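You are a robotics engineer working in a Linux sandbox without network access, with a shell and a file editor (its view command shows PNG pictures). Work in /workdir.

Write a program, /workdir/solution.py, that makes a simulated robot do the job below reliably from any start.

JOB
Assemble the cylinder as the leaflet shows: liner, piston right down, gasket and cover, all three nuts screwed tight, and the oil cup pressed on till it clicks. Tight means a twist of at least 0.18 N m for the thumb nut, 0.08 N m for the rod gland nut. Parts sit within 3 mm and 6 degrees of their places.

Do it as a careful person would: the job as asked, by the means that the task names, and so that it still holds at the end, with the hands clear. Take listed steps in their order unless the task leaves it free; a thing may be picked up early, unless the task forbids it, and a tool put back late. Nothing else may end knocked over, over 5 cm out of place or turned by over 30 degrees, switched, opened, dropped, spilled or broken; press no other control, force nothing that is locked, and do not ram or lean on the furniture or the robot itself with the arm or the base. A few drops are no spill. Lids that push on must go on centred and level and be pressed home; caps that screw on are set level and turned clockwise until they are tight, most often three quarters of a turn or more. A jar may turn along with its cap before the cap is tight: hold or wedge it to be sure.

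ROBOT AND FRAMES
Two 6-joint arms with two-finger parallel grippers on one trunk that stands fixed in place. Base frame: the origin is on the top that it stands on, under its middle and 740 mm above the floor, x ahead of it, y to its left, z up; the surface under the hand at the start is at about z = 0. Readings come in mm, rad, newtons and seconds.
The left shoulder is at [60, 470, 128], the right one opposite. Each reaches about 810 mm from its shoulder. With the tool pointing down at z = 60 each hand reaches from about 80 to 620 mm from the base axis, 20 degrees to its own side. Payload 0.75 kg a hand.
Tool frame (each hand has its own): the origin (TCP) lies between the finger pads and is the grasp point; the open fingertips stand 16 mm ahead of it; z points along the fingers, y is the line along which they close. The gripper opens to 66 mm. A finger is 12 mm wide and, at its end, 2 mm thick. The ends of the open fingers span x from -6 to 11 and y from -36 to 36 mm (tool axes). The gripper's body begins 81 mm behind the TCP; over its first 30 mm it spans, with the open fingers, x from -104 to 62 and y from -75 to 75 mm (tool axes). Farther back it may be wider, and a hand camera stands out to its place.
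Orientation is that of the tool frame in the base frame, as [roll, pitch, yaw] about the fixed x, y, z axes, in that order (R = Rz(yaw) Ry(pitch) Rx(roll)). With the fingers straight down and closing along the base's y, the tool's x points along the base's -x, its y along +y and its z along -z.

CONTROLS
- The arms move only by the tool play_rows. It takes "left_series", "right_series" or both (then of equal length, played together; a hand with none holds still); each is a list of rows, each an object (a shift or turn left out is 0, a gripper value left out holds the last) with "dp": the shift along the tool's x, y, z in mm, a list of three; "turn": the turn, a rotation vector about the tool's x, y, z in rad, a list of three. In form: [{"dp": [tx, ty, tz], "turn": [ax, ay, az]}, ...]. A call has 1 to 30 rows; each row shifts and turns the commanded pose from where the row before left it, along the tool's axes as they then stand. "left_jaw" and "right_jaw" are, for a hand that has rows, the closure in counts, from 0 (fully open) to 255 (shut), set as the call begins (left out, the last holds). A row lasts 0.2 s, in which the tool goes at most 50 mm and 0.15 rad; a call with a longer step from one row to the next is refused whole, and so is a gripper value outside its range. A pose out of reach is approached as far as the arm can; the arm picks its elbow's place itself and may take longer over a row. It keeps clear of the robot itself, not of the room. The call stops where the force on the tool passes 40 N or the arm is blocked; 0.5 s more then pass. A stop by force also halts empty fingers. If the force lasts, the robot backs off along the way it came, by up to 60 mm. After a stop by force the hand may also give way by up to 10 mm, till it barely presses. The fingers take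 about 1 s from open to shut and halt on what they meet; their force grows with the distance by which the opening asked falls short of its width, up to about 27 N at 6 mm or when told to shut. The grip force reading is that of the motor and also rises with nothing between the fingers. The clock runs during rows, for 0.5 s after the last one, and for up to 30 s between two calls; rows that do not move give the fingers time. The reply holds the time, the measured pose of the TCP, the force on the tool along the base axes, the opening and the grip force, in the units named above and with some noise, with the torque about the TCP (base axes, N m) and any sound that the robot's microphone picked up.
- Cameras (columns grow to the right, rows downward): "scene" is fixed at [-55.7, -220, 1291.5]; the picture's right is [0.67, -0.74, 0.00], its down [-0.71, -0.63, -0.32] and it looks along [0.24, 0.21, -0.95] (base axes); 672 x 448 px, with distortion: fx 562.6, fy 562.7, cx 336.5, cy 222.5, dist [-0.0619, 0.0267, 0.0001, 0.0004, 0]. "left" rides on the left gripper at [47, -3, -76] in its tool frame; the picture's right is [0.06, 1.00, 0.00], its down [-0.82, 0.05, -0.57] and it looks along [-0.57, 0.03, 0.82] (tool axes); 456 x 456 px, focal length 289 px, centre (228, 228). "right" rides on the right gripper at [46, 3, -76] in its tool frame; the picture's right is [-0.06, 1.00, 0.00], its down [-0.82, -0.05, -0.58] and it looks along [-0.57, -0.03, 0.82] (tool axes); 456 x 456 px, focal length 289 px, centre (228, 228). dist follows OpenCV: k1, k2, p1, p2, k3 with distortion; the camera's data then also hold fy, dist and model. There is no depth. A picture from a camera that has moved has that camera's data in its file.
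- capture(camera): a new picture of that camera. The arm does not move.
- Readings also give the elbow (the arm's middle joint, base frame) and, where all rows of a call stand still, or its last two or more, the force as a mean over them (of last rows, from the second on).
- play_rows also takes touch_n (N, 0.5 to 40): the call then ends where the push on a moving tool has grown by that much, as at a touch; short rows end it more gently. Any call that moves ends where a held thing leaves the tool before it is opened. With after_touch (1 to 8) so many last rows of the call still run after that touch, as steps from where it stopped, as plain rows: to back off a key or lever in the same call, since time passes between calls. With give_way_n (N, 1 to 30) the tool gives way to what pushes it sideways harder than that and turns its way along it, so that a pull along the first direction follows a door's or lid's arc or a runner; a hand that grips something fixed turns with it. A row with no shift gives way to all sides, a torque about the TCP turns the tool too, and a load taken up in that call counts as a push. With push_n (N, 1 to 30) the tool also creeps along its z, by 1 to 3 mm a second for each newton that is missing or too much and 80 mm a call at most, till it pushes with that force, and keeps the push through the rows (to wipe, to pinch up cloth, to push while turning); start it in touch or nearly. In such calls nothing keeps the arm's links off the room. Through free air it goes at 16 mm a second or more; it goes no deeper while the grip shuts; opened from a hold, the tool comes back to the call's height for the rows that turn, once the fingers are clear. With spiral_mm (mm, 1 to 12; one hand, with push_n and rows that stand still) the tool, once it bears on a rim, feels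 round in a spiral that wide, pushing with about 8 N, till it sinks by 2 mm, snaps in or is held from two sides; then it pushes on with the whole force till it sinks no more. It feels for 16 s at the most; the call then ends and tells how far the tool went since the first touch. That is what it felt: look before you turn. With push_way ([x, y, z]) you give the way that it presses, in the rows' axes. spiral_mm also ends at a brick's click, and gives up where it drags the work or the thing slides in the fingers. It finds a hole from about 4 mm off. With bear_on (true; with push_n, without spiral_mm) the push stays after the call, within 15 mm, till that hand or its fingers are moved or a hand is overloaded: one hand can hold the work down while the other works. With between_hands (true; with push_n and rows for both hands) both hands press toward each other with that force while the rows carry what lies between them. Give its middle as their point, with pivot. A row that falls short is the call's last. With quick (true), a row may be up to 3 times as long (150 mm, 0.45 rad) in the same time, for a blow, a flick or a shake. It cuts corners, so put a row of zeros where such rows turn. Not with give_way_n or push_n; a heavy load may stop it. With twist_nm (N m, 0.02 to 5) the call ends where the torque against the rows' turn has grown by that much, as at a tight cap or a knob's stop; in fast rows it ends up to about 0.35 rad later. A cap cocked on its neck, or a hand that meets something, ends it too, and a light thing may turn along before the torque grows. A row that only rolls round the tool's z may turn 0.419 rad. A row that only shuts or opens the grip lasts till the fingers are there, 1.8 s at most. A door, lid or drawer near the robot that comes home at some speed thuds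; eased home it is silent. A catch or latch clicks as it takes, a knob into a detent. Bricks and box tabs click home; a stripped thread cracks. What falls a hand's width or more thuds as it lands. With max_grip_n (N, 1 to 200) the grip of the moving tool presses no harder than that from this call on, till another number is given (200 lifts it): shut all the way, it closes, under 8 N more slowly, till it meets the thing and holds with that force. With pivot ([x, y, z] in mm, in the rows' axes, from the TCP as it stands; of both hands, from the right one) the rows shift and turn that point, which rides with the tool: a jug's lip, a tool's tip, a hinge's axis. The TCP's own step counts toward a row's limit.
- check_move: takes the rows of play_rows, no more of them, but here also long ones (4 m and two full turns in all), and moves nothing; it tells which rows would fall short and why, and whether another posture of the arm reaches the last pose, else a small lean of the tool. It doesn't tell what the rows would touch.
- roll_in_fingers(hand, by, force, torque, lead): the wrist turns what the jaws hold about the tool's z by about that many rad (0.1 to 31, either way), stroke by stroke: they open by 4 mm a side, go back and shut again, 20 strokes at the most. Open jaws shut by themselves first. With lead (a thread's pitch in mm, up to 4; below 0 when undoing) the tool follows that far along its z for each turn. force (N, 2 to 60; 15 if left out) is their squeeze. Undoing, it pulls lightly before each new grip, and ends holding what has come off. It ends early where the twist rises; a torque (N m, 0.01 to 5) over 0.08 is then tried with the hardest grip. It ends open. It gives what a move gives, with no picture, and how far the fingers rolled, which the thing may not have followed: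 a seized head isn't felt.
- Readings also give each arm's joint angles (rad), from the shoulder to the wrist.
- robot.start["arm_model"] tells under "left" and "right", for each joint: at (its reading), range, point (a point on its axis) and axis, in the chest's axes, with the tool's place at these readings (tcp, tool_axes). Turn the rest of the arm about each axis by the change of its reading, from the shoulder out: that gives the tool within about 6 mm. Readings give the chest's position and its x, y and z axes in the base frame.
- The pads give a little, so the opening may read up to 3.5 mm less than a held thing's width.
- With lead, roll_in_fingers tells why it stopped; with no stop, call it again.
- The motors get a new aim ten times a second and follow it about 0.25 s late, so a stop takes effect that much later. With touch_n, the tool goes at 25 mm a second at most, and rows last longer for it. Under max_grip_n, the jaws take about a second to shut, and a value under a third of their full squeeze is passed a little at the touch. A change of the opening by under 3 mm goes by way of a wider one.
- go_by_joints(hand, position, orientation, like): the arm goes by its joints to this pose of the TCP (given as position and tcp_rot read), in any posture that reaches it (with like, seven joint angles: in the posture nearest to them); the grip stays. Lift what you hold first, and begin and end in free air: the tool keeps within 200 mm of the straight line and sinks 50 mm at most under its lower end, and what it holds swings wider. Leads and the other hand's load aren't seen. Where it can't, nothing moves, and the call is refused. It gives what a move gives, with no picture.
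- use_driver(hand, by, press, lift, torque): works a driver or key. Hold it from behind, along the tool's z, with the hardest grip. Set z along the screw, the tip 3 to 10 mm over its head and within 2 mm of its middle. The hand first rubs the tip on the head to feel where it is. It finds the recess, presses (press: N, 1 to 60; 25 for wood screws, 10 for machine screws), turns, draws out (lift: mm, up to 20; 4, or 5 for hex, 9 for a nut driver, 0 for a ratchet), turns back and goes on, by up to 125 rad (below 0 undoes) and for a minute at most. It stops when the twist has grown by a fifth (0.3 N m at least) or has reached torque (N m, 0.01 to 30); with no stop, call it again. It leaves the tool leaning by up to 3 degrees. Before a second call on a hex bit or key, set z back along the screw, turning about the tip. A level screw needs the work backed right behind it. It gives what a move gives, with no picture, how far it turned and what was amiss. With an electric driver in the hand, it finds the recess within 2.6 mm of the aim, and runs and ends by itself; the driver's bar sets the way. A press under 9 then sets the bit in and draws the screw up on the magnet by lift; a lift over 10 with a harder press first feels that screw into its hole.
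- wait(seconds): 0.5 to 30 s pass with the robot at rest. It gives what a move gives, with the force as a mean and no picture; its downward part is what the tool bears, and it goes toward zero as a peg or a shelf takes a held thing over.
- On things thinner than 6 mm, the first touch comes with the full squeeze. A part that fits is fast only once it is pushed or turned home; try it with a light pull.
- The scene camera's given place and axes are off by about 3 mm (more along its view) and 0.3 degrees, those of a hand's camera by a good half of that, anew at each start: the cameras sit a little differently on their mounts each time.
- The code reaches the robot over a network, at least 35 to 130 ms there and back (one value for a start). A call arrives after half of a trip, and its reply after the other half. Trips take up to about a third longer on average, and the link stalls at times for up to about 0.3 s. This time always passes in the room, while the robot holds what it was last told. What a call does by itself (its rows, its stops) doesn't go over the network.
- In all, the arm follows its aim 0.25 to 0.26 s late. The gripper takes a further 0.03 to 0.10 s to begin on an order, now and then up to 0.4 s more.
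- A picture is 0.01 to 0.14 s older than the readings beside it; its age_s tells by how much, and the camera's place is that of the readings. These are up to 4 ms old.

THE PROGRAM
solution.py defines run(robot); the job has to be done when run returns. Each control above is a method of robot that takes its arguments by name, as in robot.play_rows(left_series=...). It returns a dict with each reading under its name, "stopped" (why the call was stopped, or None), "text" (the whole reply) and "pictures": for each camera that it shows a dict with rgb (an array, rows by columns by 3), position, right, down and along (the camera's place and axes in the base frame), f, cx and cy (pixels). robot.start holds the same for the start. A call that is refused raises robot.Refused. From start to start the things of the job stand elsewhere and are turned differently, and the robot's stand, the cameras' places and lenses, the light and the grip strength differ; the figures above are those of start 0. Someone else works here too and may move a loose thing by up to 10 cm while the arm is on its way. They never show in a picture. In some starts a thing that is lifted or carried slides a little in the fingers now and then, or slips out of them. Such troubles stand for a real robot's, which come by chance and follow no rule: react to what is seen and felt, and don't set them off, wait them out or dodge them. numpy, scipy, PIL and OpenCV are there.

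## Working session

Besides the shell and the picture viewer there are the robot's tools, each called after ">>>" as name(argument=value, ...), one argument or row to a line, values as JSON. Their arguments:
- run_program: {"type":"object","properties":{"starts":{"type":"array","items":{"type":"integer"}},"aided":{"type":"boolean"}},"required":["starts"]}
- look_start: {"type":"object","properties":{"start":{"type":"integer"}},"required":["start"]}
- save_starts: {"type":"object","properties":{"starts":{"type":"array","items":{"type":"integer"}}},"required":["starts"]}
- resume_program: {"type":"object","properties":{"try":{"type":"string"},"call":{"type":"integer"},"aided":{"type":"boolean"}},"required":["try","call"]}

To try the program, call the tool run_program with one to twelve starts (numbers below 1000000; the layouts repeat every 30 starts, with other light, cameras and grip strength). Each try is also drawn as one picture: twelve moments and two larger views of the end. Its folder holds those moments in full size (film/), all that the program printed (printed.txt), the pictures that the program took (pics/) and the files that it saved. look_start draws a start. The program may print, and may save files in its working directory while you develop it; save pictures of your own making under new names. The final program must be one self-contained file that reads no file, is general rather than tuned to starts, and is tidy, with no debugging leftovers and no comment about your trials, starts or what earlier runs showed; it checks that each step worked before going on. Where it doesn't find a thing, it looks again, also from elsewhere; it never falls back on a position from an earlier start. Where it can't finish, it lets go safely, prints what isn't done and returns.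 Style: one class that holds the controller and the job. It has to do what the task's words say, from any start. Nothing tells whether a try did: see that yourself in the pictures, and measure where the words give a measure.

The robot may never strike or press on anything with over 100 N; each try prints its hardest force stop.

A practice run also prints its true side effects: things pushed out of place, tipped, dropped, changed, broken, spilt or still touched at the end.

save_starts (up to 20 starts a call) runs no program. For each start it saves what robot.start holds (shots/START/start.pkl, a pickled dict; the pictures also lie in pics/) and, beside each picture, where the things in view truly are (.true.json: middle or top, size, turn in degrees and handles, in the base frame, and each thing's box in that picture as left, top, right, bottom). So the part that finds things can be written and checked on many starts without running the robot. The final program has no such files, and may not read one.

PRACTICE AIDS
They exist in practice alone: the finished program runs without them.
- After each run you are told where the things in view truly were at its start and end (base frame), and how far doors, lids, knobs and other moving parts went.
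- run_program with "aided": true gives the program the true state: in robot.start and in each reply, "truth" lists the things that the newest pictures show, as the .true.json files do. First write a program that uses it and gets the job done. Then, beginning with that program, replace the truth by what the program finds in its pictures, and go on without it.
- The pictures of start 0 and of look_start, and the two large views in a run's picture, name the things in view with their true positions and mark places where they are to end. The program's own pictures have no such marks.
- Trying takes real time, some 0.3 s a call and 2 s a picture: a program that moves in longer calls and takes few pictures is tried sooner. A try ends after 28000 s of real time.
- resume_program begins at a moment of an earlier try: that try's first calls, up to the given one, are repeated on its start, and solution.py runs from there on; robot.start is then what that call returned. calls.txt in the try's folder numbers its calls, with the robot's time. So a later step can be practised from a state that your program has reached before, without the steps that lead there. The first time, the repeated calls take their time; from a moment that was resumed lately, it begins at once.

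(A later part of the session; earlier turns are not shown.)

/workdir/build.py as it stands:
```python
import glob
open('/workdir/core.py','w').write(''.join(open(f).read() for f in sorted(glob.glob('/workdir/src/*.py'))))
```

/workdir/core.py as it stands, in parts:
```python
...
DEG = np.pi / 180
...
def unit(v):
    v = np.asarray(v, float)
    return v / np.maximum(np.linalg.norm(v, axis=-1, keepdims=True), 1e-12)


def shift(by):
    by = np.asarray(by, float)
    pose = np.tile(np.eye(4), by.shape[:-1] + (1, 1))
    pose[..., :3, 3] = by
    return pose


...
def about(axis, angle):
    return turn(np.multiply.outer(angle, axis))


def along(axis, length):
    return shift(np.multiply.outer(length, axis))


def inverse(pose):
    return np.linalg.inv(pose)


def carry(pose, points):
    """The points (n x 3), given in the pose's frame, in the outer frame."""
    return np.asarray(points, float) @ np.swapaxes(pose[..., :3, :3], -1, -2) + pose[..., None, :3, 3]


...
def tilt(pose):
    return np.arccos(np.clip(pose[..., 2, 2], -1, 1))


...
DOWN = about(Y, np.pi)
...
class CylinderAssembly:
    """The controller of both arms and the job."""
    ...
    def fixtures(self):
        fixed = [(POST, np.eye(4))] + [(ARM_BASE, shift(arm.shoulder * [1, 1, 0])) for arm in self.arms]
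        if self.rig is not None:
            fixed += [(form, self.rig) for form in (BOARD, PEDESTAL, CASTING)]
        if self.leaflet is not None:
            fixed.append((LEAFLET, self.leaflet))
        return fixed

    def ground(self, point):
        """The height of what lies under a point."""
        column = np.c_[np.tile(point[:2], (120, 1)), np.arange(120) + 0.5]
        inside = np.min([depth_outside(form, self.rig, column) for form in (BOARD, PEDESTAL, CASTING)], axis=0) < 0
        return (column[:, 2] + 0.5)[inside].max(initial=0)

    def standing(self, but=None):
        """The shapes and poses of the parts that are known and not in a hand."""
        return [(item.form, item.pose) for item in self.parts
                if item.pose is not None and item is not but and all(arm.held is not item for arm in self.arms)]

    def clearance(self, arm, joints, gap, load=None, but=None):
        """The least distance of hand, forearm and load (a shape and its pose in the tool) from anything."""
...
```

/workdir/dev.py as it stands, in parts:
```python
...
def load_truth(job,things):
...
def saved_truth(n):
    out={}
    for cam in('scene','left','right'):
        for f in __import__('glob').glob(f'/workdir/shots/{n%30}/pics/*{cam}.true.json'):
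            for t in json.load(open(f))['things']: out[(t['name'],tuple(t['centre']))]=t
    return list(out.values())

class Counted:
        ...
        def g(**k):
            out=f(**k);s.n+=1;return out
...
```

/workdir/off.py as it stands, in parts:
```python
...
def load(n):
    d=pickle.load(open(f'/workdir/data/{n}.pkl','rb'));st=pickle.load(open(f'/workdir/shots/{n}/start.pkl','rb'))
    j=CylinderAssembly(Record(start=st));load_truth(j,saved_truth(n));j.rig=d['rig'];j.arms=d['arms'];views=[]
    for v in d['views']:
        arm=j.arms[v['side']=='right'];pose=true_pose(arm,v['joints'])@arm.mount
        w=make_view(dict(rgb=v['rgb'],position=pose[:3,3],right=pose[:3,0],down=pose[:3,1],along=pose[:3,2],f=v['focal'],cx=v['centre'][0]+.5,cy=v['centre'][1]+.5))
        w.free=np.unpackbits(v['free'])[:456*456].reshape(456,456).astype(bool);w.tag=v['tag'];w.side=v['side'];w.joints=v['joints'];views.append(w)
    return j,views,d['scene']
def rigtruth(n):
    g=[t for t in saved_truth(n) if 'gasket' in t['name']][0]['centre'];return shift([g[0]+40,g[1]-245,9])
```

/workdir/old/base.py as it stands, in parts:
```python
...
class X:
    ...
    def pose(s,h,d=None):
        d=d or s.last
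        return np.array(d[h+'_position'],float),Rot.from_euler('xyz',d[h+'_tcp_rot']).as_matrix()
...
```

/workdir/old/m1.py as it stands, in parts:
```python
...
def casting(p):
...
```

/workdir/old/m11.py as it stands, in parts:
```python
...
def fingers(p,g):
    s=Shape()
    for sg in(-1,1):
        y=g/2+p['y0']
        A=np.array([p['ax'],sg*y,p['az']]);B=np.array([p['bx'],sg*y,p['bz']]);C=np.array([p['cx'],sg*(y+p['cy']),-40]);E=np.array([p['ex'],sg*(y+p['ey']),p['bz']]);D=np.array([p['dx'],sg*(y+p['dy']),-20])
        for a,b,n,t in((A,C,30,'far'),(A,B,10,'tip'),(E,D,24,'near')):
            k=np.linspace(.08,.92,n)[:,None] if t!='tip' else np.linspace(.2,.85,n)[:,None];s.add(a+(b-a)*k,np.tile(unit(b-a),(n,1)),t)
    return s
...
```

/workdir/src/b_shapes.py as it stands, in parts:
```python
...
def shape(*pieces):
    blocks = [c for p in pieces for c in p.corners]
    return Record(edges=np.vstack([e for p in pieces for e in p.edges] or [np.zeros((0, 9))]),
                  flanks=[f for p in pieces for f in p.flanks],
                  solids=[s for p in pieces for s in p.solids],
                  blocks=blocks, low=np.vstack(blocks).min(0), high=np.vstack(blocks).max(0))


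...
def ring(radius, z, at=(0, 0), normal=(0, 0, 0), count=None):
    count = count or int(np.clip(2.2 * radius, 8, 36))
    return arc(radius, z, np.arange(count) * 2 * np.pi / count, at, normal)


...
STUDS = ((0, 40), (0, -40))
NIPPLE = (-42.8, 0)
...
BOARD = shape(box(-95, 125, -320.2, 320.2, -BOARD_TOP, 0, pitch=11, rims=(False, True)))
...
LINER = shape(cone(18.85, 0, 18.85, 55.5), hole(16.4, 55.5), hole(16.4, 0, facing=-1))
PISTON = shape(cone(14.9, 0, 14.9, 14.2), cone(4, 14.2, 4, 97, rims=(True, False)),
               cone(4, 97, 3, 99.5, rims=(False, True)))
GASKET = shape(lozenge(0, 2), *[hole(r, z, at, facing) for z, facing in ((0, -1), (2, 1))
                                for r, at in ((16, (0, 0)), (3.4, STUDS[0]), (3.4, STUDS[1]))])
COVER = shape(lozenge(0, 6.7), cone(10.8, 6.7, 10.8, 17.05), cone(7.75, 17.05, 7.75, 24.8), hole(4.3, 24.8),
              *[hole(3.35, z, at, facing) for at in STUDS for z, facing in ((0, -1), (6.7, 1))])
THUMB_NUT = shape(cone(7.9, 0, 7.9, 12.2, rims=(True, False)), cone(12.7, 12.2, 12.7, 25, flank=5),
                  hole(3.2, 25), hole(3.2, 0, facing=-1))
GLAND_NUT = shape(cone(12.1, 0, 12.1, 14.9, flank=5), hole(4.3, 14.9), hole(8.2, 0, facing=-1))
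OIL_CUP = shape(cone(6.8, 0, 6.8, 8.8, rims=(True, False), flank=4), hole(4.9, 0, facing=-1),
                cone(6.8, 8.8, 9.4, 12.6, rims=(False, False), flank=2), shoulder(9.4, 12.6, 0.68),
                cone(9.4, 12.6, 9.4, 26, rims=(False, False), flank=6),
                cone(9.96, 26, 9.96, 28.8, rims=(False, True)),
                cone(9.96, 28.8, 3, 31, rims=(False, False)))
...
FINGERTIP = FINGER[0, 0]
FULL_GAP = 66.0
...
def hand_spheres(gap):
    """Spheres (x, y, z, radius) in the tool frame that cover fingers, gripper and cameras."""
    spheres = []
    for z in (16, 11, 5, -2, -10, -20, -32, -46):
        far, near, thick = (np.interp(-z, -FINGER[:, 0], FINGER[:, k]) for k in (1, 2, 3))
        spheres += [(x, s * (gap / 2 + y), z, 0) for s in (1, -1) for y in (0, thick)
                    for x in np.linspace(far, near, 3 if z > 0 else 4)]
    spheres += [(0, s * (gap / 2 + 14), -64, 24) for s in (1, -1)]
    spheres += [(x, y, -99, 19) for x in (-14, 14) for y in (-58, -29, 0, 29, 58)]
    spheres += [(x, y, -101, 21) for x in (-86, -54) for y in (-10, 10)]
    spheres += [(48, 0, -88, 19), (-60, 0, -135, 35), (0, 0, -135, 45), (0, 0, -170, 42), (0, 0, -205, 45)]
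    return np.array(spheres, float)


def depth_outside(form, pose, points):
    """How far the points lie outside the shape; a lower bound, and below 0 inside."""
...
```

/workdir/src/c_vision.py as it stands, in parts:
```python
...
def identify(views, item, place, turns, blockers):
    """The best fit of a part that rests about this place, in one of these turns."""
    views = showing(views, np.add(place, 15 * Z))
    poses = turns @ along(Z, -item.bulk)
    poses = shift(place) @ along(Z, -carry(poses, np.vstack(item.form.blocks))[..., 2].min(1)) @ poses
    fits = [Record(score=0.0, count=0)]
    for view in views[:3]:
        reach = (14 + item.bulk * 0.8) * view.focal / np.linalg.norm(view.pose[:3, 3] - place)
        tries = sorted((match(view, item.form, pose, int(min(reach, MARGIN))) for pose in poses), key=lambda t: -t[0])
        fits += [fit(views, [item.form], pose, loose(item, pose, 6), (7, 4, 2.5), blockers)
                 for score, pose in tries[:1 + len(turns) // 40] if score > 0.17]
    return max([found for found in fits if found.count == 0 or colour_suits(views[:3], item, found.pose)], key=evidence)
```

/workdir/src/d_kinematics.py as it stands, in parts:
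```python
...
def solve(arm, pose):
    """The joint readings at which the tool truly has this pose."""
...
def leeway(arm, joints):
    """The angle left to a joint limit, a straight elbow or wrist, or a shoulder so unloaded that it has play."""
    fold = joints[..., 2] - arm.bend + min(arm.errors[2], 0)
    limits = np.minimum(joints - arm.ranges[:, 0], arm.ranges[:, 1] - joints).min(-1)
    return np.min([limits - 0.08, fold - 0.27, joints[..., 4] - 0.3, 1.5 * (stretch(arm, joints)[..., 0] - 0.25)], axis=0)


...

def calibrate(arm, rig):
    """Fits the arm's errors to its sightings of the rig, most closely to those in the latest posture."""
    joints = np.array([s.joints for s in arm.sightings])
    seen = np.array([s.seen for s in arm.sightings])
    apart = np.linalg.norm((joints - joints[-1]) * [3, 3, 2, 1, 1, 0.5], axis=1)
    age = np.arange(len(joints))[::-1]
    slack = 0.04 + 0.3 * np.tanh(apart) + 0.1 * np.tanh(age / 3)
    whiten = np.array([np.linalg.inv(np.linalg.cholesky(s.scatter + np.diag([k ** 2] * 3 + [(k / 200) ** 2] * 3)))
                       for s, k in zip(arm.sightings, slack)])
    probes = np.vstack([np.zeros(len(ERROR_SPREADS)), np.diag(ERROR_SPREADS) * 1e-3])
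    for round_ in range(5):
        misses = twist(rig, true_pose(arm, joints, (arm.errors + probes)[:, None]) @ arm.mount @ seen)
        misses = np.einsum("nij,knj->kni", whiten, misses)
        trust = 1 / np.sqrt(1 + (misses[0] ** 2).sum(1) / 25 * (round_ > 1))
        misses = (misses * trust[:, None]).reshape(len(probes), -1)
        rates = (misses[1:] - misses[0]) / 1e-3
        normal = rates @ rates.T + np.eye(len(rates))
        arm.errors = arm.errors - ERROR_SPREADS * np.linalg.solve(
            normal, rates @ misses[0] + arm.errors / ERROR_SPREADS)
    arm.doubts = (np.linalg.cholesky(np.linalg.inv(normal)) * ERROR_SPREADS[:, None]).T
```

```bash
cd /workdir && cat dev.py x1.py x2.py x3.py off.py t7.py t1.py
```

```text
import sys,pickle,time,json
sys.path.insert(0,'/workdir')
from core import *
import core
np.set_printoptions(precision=2,suppress=True,linewidth=170)
NAMES={'cylinder liner':'liner','piston':'piston','cover gasket':'gasket','cylinder cover':'cover','thumb nut':'thumb nut','rod gland nut':'gland nut','oil cup':'oil cup'}
def draw(view,items,scale=2,crop=None,flip=True,text=''):
    im=cv2.resize(view.rgb[...,::-1],None,fx=scale,fy=scale,interpolation=cv2.INTER_CUBIC)
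    for k,(form,pose) in enumerate(items):
        for u in visible_edges(view,form,pose,[it for j,it in enumerate(items) if j!=k])[1]:
            cv2.circle(im,tuple(((u+.5)*scale*16-8).astype(int)),11,(0,255,0) if k else (255,0,255),-1,cv2.LINE_AA,4)
    if crop is not None:
        c=(np.clip(project(view,[crop[0]])[0],crop[1],np.array(view.free.shape[::-1])-crop[1])*scale).astype(int);r=int(crop[1]*scale);im=im[c[1]-r:c[1]+r,c[0]-r:c[0]+r]
    im=im[::-1,::-1].copy() if flip else im
    cv2.putText(im,text,(3,14),0,0.5,(0,255,255),1);return im
def tw(x): return '[%s | %s]'%(' '.join('%.2f'%v for v in x[:3]),' '.join('%.2f'%v for v in x[3:]/DEG))
def load_truth(job,things):
    nuts=0
    for t in things:
        c=np.array(t['centre'])
        if t['name']=='cylinder casting': job.rig=shift([c[0],c[1],9])
        elif t['name']=='leaflet': job.leaflet=shift([c[0],c[1],0])@about(Z,(t['yaw']+90)*DEG)@along(X,-96.5)
        elif t['name'] in NAMES:
            its=[p for p in job.parts if p.name==NAMES[t['name']]];it=its[0]
            if len(its)>1: it=its[nuts];nuts+=1
            it.pose=shift([c[0],c[1],t['foot_top_z'][0]])@about(Z,(t['yaw']+90)*DEG);it.truth=t
def saved_truth(n):
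    out={}
    for cam in('scene','left','right'):
        for f in __import__('glob').glob(f'/workdir/shots/{n%30}/pics/*{cam}.true.json'):
            for t in json.load(open(f))['things']: out[(t['name'],tuple(t['centre']))]=t
    return list(out.values())

class Counted:
    def __init__(s,robot,n=0): s.r=robot;s.n=n;s.start=robot.start;s.Refused=robot.Refused
    def __getattr__(s,name):
        f=getattr(s.r,name)
        def g(**k):
            out=f(**k);s.n+=1;return out
        return g
class Dev(CylinderAssembly):
    verbose=True;npic=0
    def __init__(s,robot): super().__init__(Counted(robot))
    def note(s,r):
        s.reply=r
        if r.get('heard'): print('   HEARD',r['heard'],'at call',s.robot.n)
        return super().note(r)
    def tail(s):
        t=s.reply['text'];return t[t.find('chest axes'):].split('\n',1)[-1].replace('\n',' | ')[:400]
    def say(s,arm,tag,target=None):
        print('#%d %6.1f %-10s'%(s.robot.n,s.reply['time'],tag),tw(twist(target,s.tool(arm))) if target is not None else '','F',arm.force,'M',np.array(s.reply[arm.side+'_moment']),'gap',arm.gap,s.reply[arm.side+'_gripper_force'],(s.reply['stopped'] or '')[:60])
    def snap(s,arm,tag,crop=None):
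        v=s.look(arm);s.npic+=1
        its=[(a.held.form,s.tool(a)@a.grip) for a in s.arms if a.held]+[(CASTING,s.rig)]+s.standing()
        cv2.imwrite(f'd{s.npic:02d}.png',draw(v,its,2,crop,flip=False,text=''))
        print('   look',s.npic,tag,'score %.2f n %d'%(v.gauge.score,v.gauge.count),tw(twist(s.rig,v.gauge.pose)));return v
    def save(s,tag):
        d={k:v for k,v in vars(s).items() if k not in('robot','reply')};d['calls']=s.robot.n
        pickle.dump(d,open(f'state_{tag}.pkl','wb'));print('SAVED',tag,'at call',s.robot.n)
    @classmethod
    def resume(c,robot,path):
        s=c.__new__(c);d=pickle.load(open(path,'rb'));s.robot=Counted(robot,d.pop('calls'));vars(s).update(d)
        for old,new in zip(s.parts,parts_list()):
            for k,v in vars(new).items():
                if k not in('pose','fitted') and (k in('form','seat','entry','width','grip','bite','release','leans') or not hasattr(old,k)): setattr(old,k,v)
        if 'left_position' in robot.start: s.note(robot.start)
        return s
from dev import *
class J(Dev):
    def steer(s,arm,frame,by,**o):
        r=super().steer(arm,frame,by,**o)
        if s.goal is not None:
            e=twist(s.goal,s.tool(arm)@frame);print('        %5.1f'%e[2],e[:2],e[3:]/DEG,'F',arm.force,arm.slack[1:3],r or '')
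        return r
    goal=None
    def calib(s,arm,k=4):
        eyes=[]
        for i in range(k):
            s.travel(arm,s.viewpoint(arm,s.rig[:3,3]+[0,0,40],260 if i==0 else 200,unlike=eyes),66)
            eyes.append(s.snap(arm,'cal').pose[:3,3])
        print(arm.errors[:8]/DEG,arm.errors[8:13],arm.errors[15:18])
    def take(s,arm,it,lean):
        c,tool=s.best_pick(arm,it,lean);rel=inverse(it.pose)@tool;s.goal=None
        print(it.name,c);s.travel(arm,solve(arm,tool@along(Z,-STAND_OFF)),66);v=s.snap(arm,'pre')
        f=fit([v],[it.form],it.pose,stiffness([5,5,.4,.005,.005,.1]),(12,6,3,2.5));print('   part %.2f'%f.score,f.count,tw(twist(it.pose,f.pose)));it.pose=f.pose
        tool=it.pose@rel
        s.glide(arm,tool@along(Z,-25),gap=open_gap(it))
        print(s.approach(arm,along(Z,10),tool@along(Z,10),0,.8,tool[:3,2]));s.say(arm,'settled',tool)
        s.set_gap(arm,0);s.say(arm,'shut',tool);arm.held=it;arm.grip=inverse(s.tool(arm))@it.pose
        s.glide(arm,along(Z,LIFT)@tool,6)
    def grip(s,arm,tag):
        v=s.snap(arm,tag);f=s.see_grip(arm,v);print('   grip %.2f'%f.score,f.count,tw(twist(arm.grip,f.pose)),'held at',(f.pose@along(Z,arm.held.grip))[:3,3])
        if f.score>.6: arm.grip=f.pose
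    def put(s,arm,it):
        top=(113.5 if it.name=='gasket' else it.entry)-it.seat[2];e=it.entry-it.seat[2]
        c,pose=s.best_put(arm,it,s.seat(it),arm.grip,(it.release,e,top+HOVER))
        T=lambda h:along(Z,h)@pose@inverse(arm.grip)
        s.travel(arm,solve(arm,T(top+HOVER)));s.say(arm,'hover',T(top+HOVER));s.grip(arm,'hover');s.goal=pose
        s.approach(arm,arm.grip,pose,e+11,2);s.grip(arm,'e+11')
        print(s.approach(arm,arm.grip,pose,e+1.5,.5));base=arm.force[2]
        h=s.sink(arm,pose,e-6,2,base);print('sunk to',h);s.grip(arm,'in')
        if h<e-4 and not it.screws:
            h=s.sink(arm,pose,it.release or -3,4,max(base,arm.force[2]));print('sunk to',h);s.grip(arm,'down')
        s.target=pose
    def release(s,arm):
        it=arm.held;pose=s.target
        s.set_gap(arm,min(66,it.width+8));s.say(arm,'open');arm.held=None;it.pose=pose
        s.glide(arm,along(Z,25)@s.tool(arm),5);s.glide(arm,s.tool(arm)@along(Z,-25),gap=66);v=s.snap(arm,'after')
        f=fit([v],[it.form],pose,stiffness([1,1,4,.02,.02,.01]),(10,5,3),s.standing(it)+[(CASTING,s.rig)]);print('   placed %.2f'%f.score,f.count,tw(twist(pose,f.pose)))
def run(robot):
    j=J(robot);load_truth(j,saved_truth(0));L,R=j.arms
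    j.park(R);j.calib(L,3);j.park(L);j.calib(R,3);j.park(R);j.save('cal')
    for it,lean in zip(j.parts[:4],(10,10,20,20)):
        j.take(L,it,lean*DEG);j.save('took_'+it.name);j.put(L,it);j.release(L);j.save(it.name)
    j.park(L);j.take(R,j.parts[5],0);j.save('took_nut');j.put(R,j.parts[5]);j.save('nut_on')
from x1 import *
def run(robot):
    j=J.resume(robot,'/workdir/runs/018_start0/state_gland_on.pkl');L,R=j.arms;arm=R
    def yaw(name):
        r=j.robot.capture(camera='right');t=r['truth'];t=t['things'] if isinstance(t,dict) else t
        return [(x['yaw'],x['centre']) for x in t if name in x['name'] and x['centre'][2]>60]+[(x['yaw'],x['centre']) for x in t if 'casting' in x['name']]
    it=j.parts[6];it.bite=4;j.goal=j.target;print(j.sink(arm,j.target,-2,3,3.5));j.goal=None;j.save('gland_down');arm.held=None;it.pose=j.tool(arm)@arm.grip
    for k in range(12):
        t=j.roll(arm,2.9-arm.joints[5],twist_nm=.06);j.say(arm,'stroke %.3f'%t)
        if t>.07: break
        print(j.regrip(arm,it,2.9+arm.joints[5]),yaw('gland'))
    print(j.regrip(arm,it,2.+arm.joints[5]),yaw('gland'));j.save('gland_snug')
    for k in range(12):
        print('%.3f'%j.roll(arm,.12,.06),arm.joints[5]/DEG,yaw('gland'),j.reply.get('heard'))
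        if k%5==4: print(j.regrip(arm,it,.3))
    j.set_gap(arm,31);j.glide(arm,along(Z,40)@j.tool(arm),5)
    it=j.parts[7];j.take(R,it,0);j.put(R,it);j.goal=None;j.save('cup_on');print(yaw('cup'))
    for p in(10,14,18):
        j.note(j.robot.play_rows(right_series=[{'dp':[0,0,0]}]*6,push_n=p));j.say(arm,'press %d'%p,j.target@inverse(arm.grip));print(j.reply.get('heard'),yaw('cup'))
        if j.reply.get('heard'): break
    j.grip(arm,'pressed');j.release(arm)
from dev import *
import os,re
def slim(v,arm):
    return dict(rgb=v.rgb,joints=v.joints,side=arm.side,gap=arm.gap,free=np.packbits(v.free),focal=v.focal,centre=v.centre,score=v.gauge.score,count=v.gauge.count)
def run(robot):
    n=int(re.search(r'start(\d+)',os.getcwd()).group(1))
    j=Dev(robot);load_truth(j,saved_truth(n));L,R=j.arms
    if j.rig is None:
        g=j.parts[2].pose;j.rig=shift([g[0,3]+40,g[1,3]-245,9])
    odd=[p for p in j.parts if p.pose is not None and p.truth['tilt']]
    for p in j.parts: p.pose=None
    j.floor=110
    j.park(R);j.park(L)
    out=dict(scene=j.robot.capture(camera='scene')['pictures']['scene'],parked=[L.joints,R.joints],views=[])
    for arm in (R,L):
        side=np.sign(arm.shoulder[1]);eyes=[];eyes2=[]
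        plan=[((0,0,40),260,45,eyes),((0,0,40),210,45,eyes),((0,0,40),210,45,eyes),((50,side*170,0),340,20,eyes2),((50,side*240,0),340,20,eyes2)]
        plan=[(carry(j.rig,[p])[0],d,s,e,'survey') for p,d,s,e in plan]
        for p in odd:
            if (p.truth['centre'][1]-j.rig[1,3])*side>0:
                e=[];plan+=[(np.array(p.truth['centre']),200,40,e,p.name)]*2
        for point,d,steep,e,tag in plan:
            if tag!='survey': j.floor=85 if tag=='piston' else 50; pis=[t for t in saved_truth(n) if t['name']=='piston'];j.parts[1].pose=shift([*pis[0]['centre'][:2],9]) if pis and tag!='piston' else None
            q=j.viewpoint(arm,point,d,steep*DEG,e,(15 if d>300 else 30)*DEG)
            if q is None: print('no viewpoint',tag,point);continue
            t=time.process_time()
            try: j.travel(arm,q,66)
            except Setback as x: print(x);continue
            t=time.process_time()-t
            v=j.look(arm);e.append(v.pose[:3,3]);out['views'].append(dict(slim(v,arm),tag=tag))
            print('%s %.2f/%d'%(tag[0],v.gauge.score,v.gauge.count),end=' ')
        j.floor=110;j.parts[1].pose=None
        if arm is R: j.park(arm)
    out['arms']=j.arms;out['rig']=j.rig
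    pickle.dump(out,open(f'/workdir/data/{n}.pkl','wb'))
from dev import *
LAYOUTS=[0,1,2,3,4,5,6,7,8,9,10,12,16,19,21,22,23,24,27,28]
def load(n):
    d=pickle.load(open(f'/workdir/data/{n}.pkl','rb'));st=pickle.load(open(f'/workdir/shots/{n}/start.pkl','rb'))
    j=CylinderAssembly(Record(start=st));load_truth(j,saved_truth(n));j.rig=d['rig'];j.arms=d['arms'];views=[]
    for v in d['views']:
        arm=j.arms[v['side']=='right'];pose=true_pose(arm,v['joints'])@arm.mount
        w=make_view(dict(rgb=v['rgb'],position=pose[:3,3],right=pose[:3,0],down=pose[:3,1],along=pose[:3,2],f=v['focal'],cx=v['centre'][0]+.5,cy=v['centre'][1]+.5))
        w.free=np.unpackbits(v['free'])[:456*456].reshape(456,456).astype(bool);w.tag=v['tag'];w.side=v['side'];w.joints=v['joints'];views.append(w)
    return j,views,d['scene']
def rigtruth(n):
    g=[t for t in saved_truth(n) if 'gasket' in t['name']][0]['centre'];return shift([g[0]+40,g[1]-245,9])
from off import *
import os
def report(j,truth):
    s=''
    for p in j.parts:
        if p.pose is None: s+=' %s:MISSING'%p.name[:3];continue
        c=carry(p.pose,[[0,0,p.form.high[2]/2]])[0];ts=[t for t in truth if NAMES.get(t['name'])==p.name];t=min(ts,key=lambda t:np.linalg.norm(t['centre']-c))
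        e=np.linalg.norm(t['centre']-c);s+=' %s:%.2f'%(p.name[:3],p.seen)+(' E%.1f'%e if e>1.5 else '')+(' T%.0f/%d'%(tilt(p.pose)/DEG,t['tilt']) if t['tilt'] or tilt(p.pose)>.01 else '')
    return s
if __name__=='__main__':
  for n in map(int,sys.argv[1:]):
    j,views,sc=load(n);survey=[v for v in views if (v.tag=='survey' or os.environ.get('CLOSE')) and v.joints[1]>-1];t=time.time()
    j.locate(survey,j.parts);print(n,report(j,saved_truth(n)),'%.0fs'%(time.time()-t),flush=True)
    pickle.dump([p.pose for p in j.parts],open(f'data/poses{n}.pkl','wb'))
from dev import *
for n in range(30):
    st=pickle.load(open(f'shots/{n}/start.pkl','rb'));t=time.time()
    job=CylinderAssembly(Record(start=st));tr=saved_truth(n);load_truth(job,tr)
    if job.rig is None:
        g=job.parts[2].pose;job.rig=shift([g[0,3]+40,g[1,3]-245,9])
    s=''
    for it in job.parts:
        if it.pose is None: s+=' ?';continue
        p=job.plan_direct(it);s+=' %s:'%it.name[:3]+('--' if p.cost==np.inf else '%s%d(%.1f)'%(p.arm.side[0],round(p.lean/DEG),p.cost))
    print(n,job.rig[:2,3],s,'%.1fs'%(time.time()-t),job.arms[0].mount[:3,3],job.arms[1].mount[:3,3])
```

```bash
cd /workdir && cp -r src src_ctx4 && python3 - <<'EOF'
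import re
p='src/b_shapes.py';s=open(p).read()
old=s[s.index("    spheres += [(x, y, -99, 19)"):s.index("    return np.array(spheres, float)")]
new='''    spheres += [(x, y, -92, 17) for x in (-15, 15) for y in (-64, -32, 0, 32, 64)]
    spheres += [(x, y, -104, 22) for x in (-86, -54) for y in (-10, 10)]
    spheres += [(49, 0, -83, 18), (-82, 0, -126, 29), (-45, 0, -135, 35),
                (0, 0, -135, 45), (0, 0, -170, 42), (0, 0, -205, 45)]
'''
s=s.replace(old,new);open(p,'w').write(s)

p='src/d_kinematics.py';s=open(p).read()
s=s.replace("def calibrate(arm, rig):","def calibrate(arm):")
s=s.replace("    seen = np.array([s.seen for s in arm.sightings])\n","    seen = np.array([s.seen for s in arm.sightings])\n    rig = np.array([s.rig for s in arm.sightings])\n")
open(p,'w').write(s)
EOF
cat > src/e_parts.py <<'EOF'


# ---------------------------------------------------------------------------- the parts

def hold(height, width, bite, lean=180, yaws=(0,)):
    """A way to hold a part: at this height and across this width, the fingertips reaching bite mm past it,
    the tool leaning by up to lean degrees from the part's axis and turned to one of the yaws."""
    return Record(height=height, width=width, bite=bite, gap=min(width + 22, FULL_GAP), yaws=np.array(yaws) * DEG,
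                  leans=[angle * DEG for angle in range(-165, 181, 15) if abs(angle) <= lean])


def part(name, form, seat, entry, hover, holds, release=0.0, lean=45, twist=0.0):
    """seat: its place on the casting. entry, hover, release: the heights above the seat at which it begins to
    go in, clears what stands about, and must be let go. It is fitted in the first of the holds, with the tool
    leaning by up to lean degrees. twist: the torque that makes a nut tight."""
    is_round = abs(form.high[0] - form.high[1]) < 1
    return Record(name=name, form=form, seat=np.array(seat, float), entry=entry, hover=hover, holds=holds,
                  release=release, lean=lean * DEG, twist=twist, round=is_round,
                  spins=about(Z, np.arange(24) * 15 * DEG if is_round else np.array([0, np.pi])),
                  bulk=7.0 if form is PISTON else form.high[2] / 2, pose=None, last_seen=None, fitted=False)


def parts_list():
    return [part("liner", LINER, (0, 0, 14), 56.1, 78, [hold(49, 37.7, 7)], release=20),
            part("piston", PISTON, (0, 0, 14), 56.1, 78, [hold(88, 8, 8, 105), hold(45, 8, 4, 105)]),
            part("gasket", GASKET, (0, 0, 70.1), 17.1, 60, [hold(1, 56, 4.5, 45)], release=7),
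            part("cover", COVER, (0, 0, 72.1), 41.4, 62,
                 [hold(14.5, 21.6, 4.5, 30, range(0, 180, 15)), hold(4.5, 56, 2.7)]),
            *[part("thumb nut", THUMB_NUT, (*stud, 79.3), 7.9, 32, [hold(19, 25.4, 5)], lean=0, twist=0.18)
              for stud in STUDS],
            part("gland nut", GLAND_NUT, (0, 0, 91), 22.5, 44, [hold(8.5, 24.2, 4.5)], lean=0, twist=0.08),
            part("oil cup", OIL_CUP, (*NIPPLE, 48.5), 8.4, 46, [hold(21, 19.5, 5)], lean=15)]


def grasps(arm, item):
    """The ways in which this arm may hold a part, each with the part's pose in the tool."""
    found = []
    for way in item.holds:
        for lean, yaw in itertools.product(way.leans, way.yaws):
            pad = [-arm.errors[15] if item.twist and lean == 0 else 2.5, 0, FINGERTIP - way.bite]
            tool = about(Z, yaw + np.pi / 2) @ along(Z, way.height) @ about(Y, -lean) @ DOWN @ inverse(shift(pad))
            found.append(Record(arm=arm, hold=way, lean=lean, grip=inverse(tool),
                                fits=way is item.holds[0] and abs(lean) <= item.lean))
    return found


def resting(item, places, turns):
    """The part's poses when it rests on these places in these turns."""
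    poses = turns @ along(Z, -item.bulk)
    return shift(places) @ along(Z, -carry(poses, np.vstack(item.form.blocks))[..., 2].min(-1)) @ poses


def jaw_counts(gap):
    return int(np.clip(round(255 * (1 - gap / FULL_GAP)), 0, 255))


STAND_OFF = 55.0
LIFT = 35.0
SPIN_LIMIT = 2.85
Setback = RuntimeError
EOF
cat > src/h_planning.py <<'EOF'

    # ------------------------------------------------------------------------ planning

    def strain(self, arm, poses, gap, but=None, room=1.5, spin=0.0):
        """A cost for each series of tool poses (... x n x 4 x 4), infinite if it cannot be taken."""
        series = poses.reshape(-1, *poses.shape[-3:])
        cost = np.full(len(series), np.inf)
        plausible = np.flatnonzero((series[:, 0, 2, 2] < -0.45) & (abs(series[:, 0, 2, 1]) < 0.45))
        for first in range(0, len(plausible), 400):
            chosen = plausible[first:first + 400]
            joints = solve(arm, series[chosen].reshape(-1, 4, 4)).reshape(len(chosen), -1, 6)
            free = leeway(arm, joints).min(1)
            able = (free > 0) & (abs(np.diff(joints, axis=1)).max((1, 2), initial=0) < 1.2)
            if able.any():
                joints = joints[able]
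                clear = self.clearance(arm, joints.reshape(-1, 6), gap, but=but).reshape(len(joints), -1).min(1)
                wrist = joints[:, 0, 3] ** 2 + (joints[:, 0, 5] * arm.senses[5] - spin) ** 2
                cost[chosen[able]] = np.where(
                    clear > room, 3 * np.exp(-free[able] / 0.12) + 3 * np.exp(-clear / 4) + 0.15 * wrist, np.inf)
        return cost.reshape(poses.shape[:-3])

    def pick_costs(self, item, grasp, poses):
        """The costs of taking up, or setting down, a part that has these poses."""
        tools = poses @ inverse(grasp.grip)
        ways = np.stack([tools @ along(Z, -back) for back in (0, 20, STAND_OFF)] + [along(Z, LIFT) @ tools], -3)
        return self.strain(grasp.arm, ways, grasp.hold.gap, item) + 2 * (1 + tools[..., 2, 2])

    def fit_costs(self, item, grasp):
        """The costs of fitting a part, for each of the turns that it may have on its seat."""
        tools = self.seat(item) @ item.spins @ inverse(grasp.grip)
        ways = np.stack([along(Z, height) @ tools for height in np.linspace(item.release, item.hover, 3)], -3)
        return 2 * self.strain(grasp.arm, ways, min(grasp.hold.width + 8, FULL_GAP), item, room=0.5,
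                               spin=-5.0 if item.twist else 0.0) + 2 * abs(grasp.lean) - 1.5 * bool(item.twist)

    def free_places(self, item):
        """Poses in which the part may be set down for a new grip: standing, and lying if it is far from upright."""
        margin = max(item.form.high[1], item.form.high[2] / 2) + 12
        spots = carry(self.rig, [(x, y, 0) for x in (-150, -55, 15, 85) for y in (-270, -200, -130, 130, 200, 270)])
        spots[:, 2] = [self.ground(spot) for spot in spots]
        around = ring(margin, 0, count=8)[:, :3]
        things = [thing for thing in self.fixtures() + self.standing(item) if thing[0] is not BOARD]
        spots = [spot for spot in spots if all(self.ground(spot + step) == spot[2] for step in around[::2]) and all(
            depth_outside(form, pose, spot[None] + 3 * Z) > margin + 20 for form, pose in things)]
        headings = about(Z, np.arange(12) * 30 * DEG)
        turns = np.eye(4)[None] if item.round else headings[:6]
        if item.round and tilt(item.pose) > 40 * DEG:
            turns = np.vstack([turns, headings @ about(Y, np.pi / 2)])
        return resting(item, np.reshape(spots, (-1, 1, 3)), turns).reshape(-1, 4, 4)

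    def plan(self, item):
        """The first step of the best way to the part's seat: a grasp, the part's pose as that grasp takes
        it, and a place to set it down at for a new grip (None if it can go straight to its seat)."""
        options = [grasp for arm in self.arms for grasp in grasps(arm, item)]
        taking = np.array([self.pick_costs(item, grasp, item.pose @ item.spins) for grasp in options])
        fitting = np.array([self.fit_costs(item, grasp).min() if grasp.fits else np.inf for grasp in options])
        onward = fitting
        if (taking.min(1) + fitting).min() > 7:
            places = self.free_places(item)[:, None] @ item.spins[::2 if item.round else 1]
            table = np.array([self.pick_costs(item, grasp, places) for grasp in options])
            for _ in range(3):
                via = table + 4 + (table.min(2) + onward[:, None]).min(0)[:, None]
                onward = np.minimum(fitting, via.min((1, 2), initial=np.inf))
        best = np.argmin(taking.min(1) + onward)
        if taking[best].min() + onward[best] == np.inf:
            raise Setback(f"no hand can get at the {item.name}")
        place = None if onward[best] == fitting[best] else places.reshape(-1, 4, 4)[via[best].argmin()]
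        return options[best], item.pose @ item.spins[taking[best].argmin()], place

    def viewpoint(self, arm, point, distance, steep, unlike=(), aim=30 * DEG):
        """Joint readings from which the hand's camera sees a point, if possible from a new side; steep and
        aim are the line of sight's angles to the vertical and to the fingers."""
        yaws, leans = (grid.ravel() for grid in np.meshgrid(np.arange(24) * 15 * DEG, np.arange(-25, 40, 12) * DEG))
        target = arm.mount[:3, 3] + distance * np.array([-np.sin(aim), 0, np.cos(aim)])
        tools = shift(point) @ about(Z, yaws) @ about(Y, -leans) @ DOWN @ shift(-target)
        cost = self.strain(arm, tools[:, None], FULL_GAP, room=20) + 2 * (leans + aim - steep) ** 2
        eyes = (tools @ arm.mount)[:, :3, 3]
        for eye in unlike:
            cost += 3 * np.exp(-np.linalg.norm(unit(eyes - point) - unit(eye - point), axis=1) / 0.4)
        return solve(arm, tools[cost.argmin()]) if cost.min() < np.inf else None

    def seat(self, item):
        return self.rig @ shift(item.seat)
EOF
python3 - <<'EOF'
p='/workdir/src/c_vision.py';s=open(p).read()
s=s.replace('''    poses = turns @ along(Z, -item.bulk)
    poses = shift(place) @ along(Z, -carry(poses, np.vstack(item.form.blocks))[..., 2].min(1)) @ poses
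''','''    poses = resting(item, place, turns)
''')
open(p,'w').write(s)
EOF
python3 build.py; cat > t8.py <<'EOF'
from off import *
import os
def poses_for(n):
    st=pickle.load(open(f'shots/{n}/start.pkl','rb'))
    job=CylinderAssembly(Record(start=st));load_truth(job,saved_truth(n));job.rig=rigtruth(n)
    if os.path.exists(f'data/poses{n}.pkl'):
        for it,p in zip(job.parts,pickle.load(open(f'data/poses{n}.pkl','rb'))):
            if p is not None: it.pose=p
    return job
if __name__=='__main__':
  for n in map(int,sys.argv[1:]):
    job=poses_for(n);t=time.time();s=''
    for it in job.parts:
        if it.pose is None: s+=' ?';it.pose=job.seat(it);continue
        s+=' %s%s:'%(it.name[:3],'(T%.0f)'%(tilt(it.pose)/DEG) if tilt(it.pose)>.01 else '')
        for k in range(4):
            try: g,pose,place=job.plan(it)
            except Setback: s+='--';break
            s+='%s%d[%.1f]'%(g.arm.side[0],round(g.lean/DEG),job.pick_costs(it,g,pose[None])[0])
            if place is None: s+='f%.1f'%job.fit_costs(it,g).min();break
            s+='>%s>'%('L' if tilt(place)>1 else 'U');it.pose=place
        it.pose=job.seat(it)
    print(n,job.rig[:2,3].round(),s,'%.0fs'%(time.time()-t),flush=True)
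EOF
export OMP_NUM_THREADS=1; (CLOSE=1 python3 t7.py 1 7 9 10 16 > /tmp/a.txt 2>&1 &  CLOSE=1 python3 t7.py 21 22 23 24 28 > /tmp/b.txt 2>&1; wait); cat /tmp/a.txt /tmp/b.txt
```

```text
1  lin:0.73 pis:0.79 gas:0.89 cov:0.79 T17/17 thu:0.79 thu:0.73 gla:0.88 oil:0.85 36s
7  lin:0.83 pis:0.82 gas:0.90 cov:0.85 thu:0.83 thu:0.81 gla:0.81 T31/31 oil:0.85 30s
9  lin:0.80 pis:0.83 gas:0.91 cov:0.83 T11/11 thu:0.82 thu:0.78 gla:0.88 oil:0.84 30s
10  lin:0.85 pis:0.84 gas:0.91 cov:0.83 T7/8 thu:0.79 thu:0.80 gla:0.86 T24/25 oil:0.89 T149/149 40s
16  lin:0.86 pis:0.87 gas:0.91 cov:0.87 thu:0.83 thu:0.77 gla:0.85 oil:0.78 T87/88 32s
21  lin:0.86 pis:0.78 T59/59 gas:0.91 cov:0.83 T8/8 thu:0.79 thu:0.80 gla:0.90 oil:0.85 39s
22  lin:0.83 pis:0.77 T54/54 gas:0.89 cov:0.85 thu:0.83 thu:0.80 E3.2 T12/0 gla:0.86 oil:0.86 48s
23  lin:0.87 pis:0.85 gas:0.92 cov:0.86 T14/14 thu:0.83 thu:0.85 gla:0.90 oil:0.80 T88/88 35s
24  lin:0.87 pis:0.87 gas:0.91 cov:0.89 thu:0.82 thu:0.83 gla:0.81 T24/23 oil:0.82 T149/149 43s
28  lin:0.81 pis:0.77 T62/62 gas:0.89 cov:0.83 T12/12 thu:0.81 thu:0.83 E3.3 T6/0 gla:0.84 oil:0.85 55s
```

```bash
cd /workdir; export OMP_NUM_THREADS=1; (timeout 570 python3 t8.py 0 1 2 7 9 10 16 > /tmp/a.txt 2>&1 &  timeout 570 python3 t8.py 21 22 23 24 25 27 28 > /tmp/b.txt 2>&1; wait); cat /tmp/a.txt /tmp/b.txt
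```

```text
0 [285. -30.]  lin:l15[0.1]f2.3 pis:l15[0.1]f0.6 gas:l15[0.8]f2.8 cov:l15[0.6]f1.3 thu:r0[0.1]f1.3 thu:r0[0.1]f1.3 gla:r0[1.1]f2.7 oil:r15[0.3]f1.6 13s
1 [185. -80.]  lin:r0[0.1]f1.4 pis:r15[0.1]f0.6 gas:l15[0.9]f2.8 cov(T17):l15[0.2]f1.3 thu:r0[0.2]f0.8 thu:r0[0.5]f1.1 gla:r0[1.1]f2.0 oil:r0[0.1]f1.6 15s
2 [335.  20.]  lin:l0[0.0]f1.7 pis:l15[0.1]f0.6 gas:l0[0.5]f2.5 cov:l0[0.3]f1.2 thu:r30[0.9]>U>l0[0.1]f0.6 thu:r0[0.1]f1.4 gla:r15[1.6]>U>l0[1.1]f2.0 oil:r15[0.3]f1.6 27s
7 [185.  70.]  lin:l0[0.1]f1.4 pis:l0[0.0]f0.1 gas:l0[1.2]f2.2 cov:l0[0.4]f0.7 thu:l0[0.5]f0.7 thu:r0[0.1]f0.9 gla(T31):r-15[2.3]>U>l0[1.2]f1.9 oil:r0[0.1]f2.2 20s
9 [235. -30.]  lin:l0[0.0]f1.8 pis:l15[0.1]f0.6 gas:l0[0.4]f2.5 cov(T11):l0[0.3]f1.4 thu:r0[0.1]f0.9 thu:r0[0.1]f1.3 gla:r0[1.4]f2.2 oil:r0[0.1]f1.6 14s
10 [185.  20.]  lin:l0[0.0]f1.4 pis:l0[0.0]f0.1 gas:l0[0.6]f2.2 cov(T7):l0[0.3]f0.7 thu:r0[0.1]f1.5 thu:r0[0.2]f1.0 gla(T24):r-15[1.5]>U>r0[1.1]f1.9 oil(T149):-- 38s
16 [235.  20.]  lin:l0[0.0]f1.4 pis:l0[0.0]f0.1 gas:l0[0.5]f2.2 cov:l0[0.3]f0.7 thu:l0[2.9]f0.7 thu:r0[0.1]f1.3 gla:r0[1.1]f2.1 oil(T87):r-90[1.8]>L>r-45[2.8]>U>r0[0.1]f1.7 51s
21 [235.  20.]  lin:l0[0.0]f1.4 pis(T59):-- gas:l0[0.5]f2.2 cov(T8):l0[0.2]f0.9 thu:l15[0.5]>U>l0[0.1]f0.7 thu:r0[0.1]f1.3 gla:r0[1.1]f2.1 oil:r15[0.3]f1.7 22s
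22 [235. -30.]  lin:l0[0.0]f1.8 pis(T54):-- gas:l0[0.4]f2.5 cov:l0[0.3]f1.3 thu:r0[0.1]f0.9 thu(T12):r0[0.4]f1.3 gla:r0[1.1]f2.2 oil:r0[0.1]f1.6 13s
23 [185. -80.]  lin:r0[0.2]f1.4 pis:r15[0.2]f0.6 gas:l15[0.9]f2.8 cov(T14):l15[0.3]f1.4 thu:r0[0.1]f0.8 thu:r0[1.0]f1.1 gla:r0[1.1]f2.0 oil(T88):r-90[2.0]>L>r-45[2.7]>U>r0[0.1]f1.6 46s
24 [185.  70.]  lin:l0[0.0]f1.4 pis:l0[0.0]f0.1 gas:l0[1.2]f2.2 cov:l0[0.6]f0.6 thu:l0[0.3]f0.7 thu:r0[0.1]f0.9 gla(T24):r-15[1.5]>U>l0[1.2]f1.9 oil(T149):-- 36s
25 [285.  70.]  lin:l0[0.0]f1.4 pis:l0[0.0]f0.1 gas:l0[0.6]f2.3 cov:l0[0.4]f0.7 thu:r0[0.1]>U>l0[0.2]f0.7 thu:r0[0.1]f1.9 gla:r0[1.4]>U>l0[1.2]f1.9 oil:r15[0.3]f2.5 24s
27 [235.  70.]  lin:l0[0.0]f1.4 pis:l0[0.0]f0.1 gas:l0[0.8]f2.2 cov:l0[0.4]f0.7 thu:l0[0.5]f0.7 thu:r0[0.1]f1.1 gla:r0[1.1]>U>l0[1.2]f1.9 oil:r-15[0.2]f2.3 19s
28 [235.  70.]  lin:l0[0.0]f1.4 pis(T62):-- gas:l0[0.8]f2.2 cov(T12):l0[0.6]f0.7 thu:l0[0.2]f0.7 thu(T6):r0[0.1]f1.1 gla:r0[1.1]>U>l0[1.2]f1.9 oil:r-15[0.1]f2.3 18s
```

```bash
cd /workdir; cat > t9.py <<'EOF'
from t8 import *
n=int(sys.argv[1]);k=int(sys.argv[2]);job=poses_for(n)
for it in job.parts[:k]: it.pose=job.seat(it)
it=job.parts[k];print('pose',it.pose[:3,3],it.pose[:3,2],'in leaflet frame',(inverse(job.leaflet)@it.pose)[:3,3],(inverse(job.leaflet)@it.pose)[:3,2], 'leaflet',job.leaflet[:3,3],job.leaflet[:3,0])
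places=job.free_places(it);print(len(places))
for arm in job.arms:
    for g in grasps(arm,it):
        tools=it.pose@about(Z,np.arange(72)*5*DEG)@inverse(g.grip)
        ok=(tools[:,2,2]<-.45)&(abs(tools[:,2,1])<.45)
        if not ok.any(): continue
        tools=tools[ok];q=solve(arm,tools);lee=leeway(arm,q);lee2=leeway(arm,solve(arm,tools@along(Z,-55)));lee3=leeway(arm,solve(arm,along(Z,35)@tools));cl=job.clearance(arm,q,g.hold.gap,but=it)
        able=(lee>0)
        tab=job.pick_costs(it,g,places[:,None]@it.spins[::2]).min(1);up=tilt(places)<.1
        print(arm.side[0],g.hold.height,round(g.lean/DEG),'lee %.2f %.2f %.2f'%(lee.max(),np.minimum(lee,lee2).max(),np.minimum(lee,lee3).max()),'clear %.1f'%cl[able].max(initial=-99),'cost %.1f'%job.pick_costs(it,g,it.pose@it.spins).min(),'up %.1f ly %.1f'%(tab[up].min(),tab[~up].min(initial=99)))
EOF
export OMP_NUM_THREADS=1; (python3 t9.py 21 1 > /tmp/a.txt 2>&1 & python3 t9.py 10 7 > /tmp/b.txt 2>&1; wait); cat /tmp/a.txt /tmp/b.txt
```

```text
pose [374.34  91.03  12.37] [0.86 0.   0.51] in leaflet frame [-54.16  71.03  12.37] [0.86 0.   0.51] leaflet [428.5  20.    0. ] [1. 0. 0.]
0
Traceback (most recent call last):
  File "/workdir/t9.py", line 14, in <module>
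    print(arm.side[0],g.hold.height,round(g.lean/DEG),'lee %.2f %.2f %.2f'%(lee.max(),np.minimum(lee,lee2).max(),np.minimum(lee,lee3).max()),'clear %.1f'%cl[able].max(initial=-99),'cost %.1f'%job.pick_costs(it,g,it.pose@it.spins).min(),'up %.1f ly %.1f'%(tab[up].min(),tab[~up].min(initial=99)))
                                                                                                                                                                                                                                                               ~~~~~~~~~~~^^
ValueError: zero-size array to reduction operation minimum which has no identity
pose [ 336.95 -168.71   30.38] [ 0.52  0.01 -0.85] in leaflet frame [ -20.59 -117.     30.38] [ 0.52  0.04 -0.85] leaflet [363.63 -52.95   0.  ] [ 1.   -0.05  0.  ]
260
l 21 -165 lee -0.27 -0.27 -0.27 clear -99.0 cost inf up inf ly 99.0
l 21 -150 lee 0.12 0.12 0.12 clear -3.6 cost inf up inf ly 99.0
l 21 -135 lee 0.13 0.13 0.13 clear -3.4 cost inf up inf ly 2.1
l 21 -120 lee 0.13 0.13 0.13 clear -20.7 cost inf up inf ly 1.7
l 21 -105 lee 0.04 0.04 0.04 clear -41.0 cost inf up inf ly 1.2
l 21 -90 lee -0.27 -0.27 -0.27 clear -99.0 cost inf up inf ly 0.9
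l 21 90 lee -0.27 -0.27 -0.27 clear -99.0 cost inf up inf ly 0.9
l 21 105 lee 0.03 0.03 0.03 clear -60.3 cost inf up inf ly 1.3
l 21 120 lee 0.12 0.12 0.12 clear -59.5 cost inf up inf ly 1.9
l 21 135 lee 0.13 0.13 0.13 clear -26.4 cost inf up inf ly 2.6
l 21 150 lee 0.13 0.13 0.13 clear -13.9 cost inf up inf ly 3.6
l 21 165 lee -0.27 -0.27 -0.27 clear -99.0 cost inf up inf ly 99.0
l 21 180 lee -0.27 -0.27 -0.27 clear -99.0 cost inf up inf ly 99.0
r 21 -165 lee 0.58 0.57 0.56 clear 5.0 cost 1.6 up inf ly 99.0
r 21 -150 lee 0.66 0.66 0.66 clear 3.6 cost 2.2 up inf ly 99.0
r 21 -135 lee 0.54 0.54 0.54 clear -3.4 cost inf up inf ly 2.1
r 21 -120 lee 0.41 0.41 0.41 clear -20.7 cost inf up inf ly 1.7
r 21 -105 lee 0.37 0.35 0.37 clear -47.8 cost inf up inf ly 1.2
r 21 -90 lee 0.31 0.27 0.31 clear -81.6 cost inf up inf ly 0.9
r 21 90 lee 0.32 0.27 0.32 clear -81.8 cost inf up inf ly 0.9
r 21 105 lee 0.61 0.61 0.61 clear -52.4 cost inf up inf ly 1.4
r 21 120 lee 0.72 0.72 0.72 clear -27.2 cost inf up inf ly 1.9
r 21 135 lee 0.73 0.73 0.73 clear -15.4 cost inf up inf ly 2.9
r 21 150 lee 0.74 0.74 0.74 clear -3.3 cost inf up inf ly 3.7
r 21 165 lee 0.68 0.68 0.68 clear 4.9 cost 1.3 up inf ly 99.0
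r 21 180 lee 0.36 0.36 0.36 clear 4.3 cost 1.9 up inf ly 99.0
```

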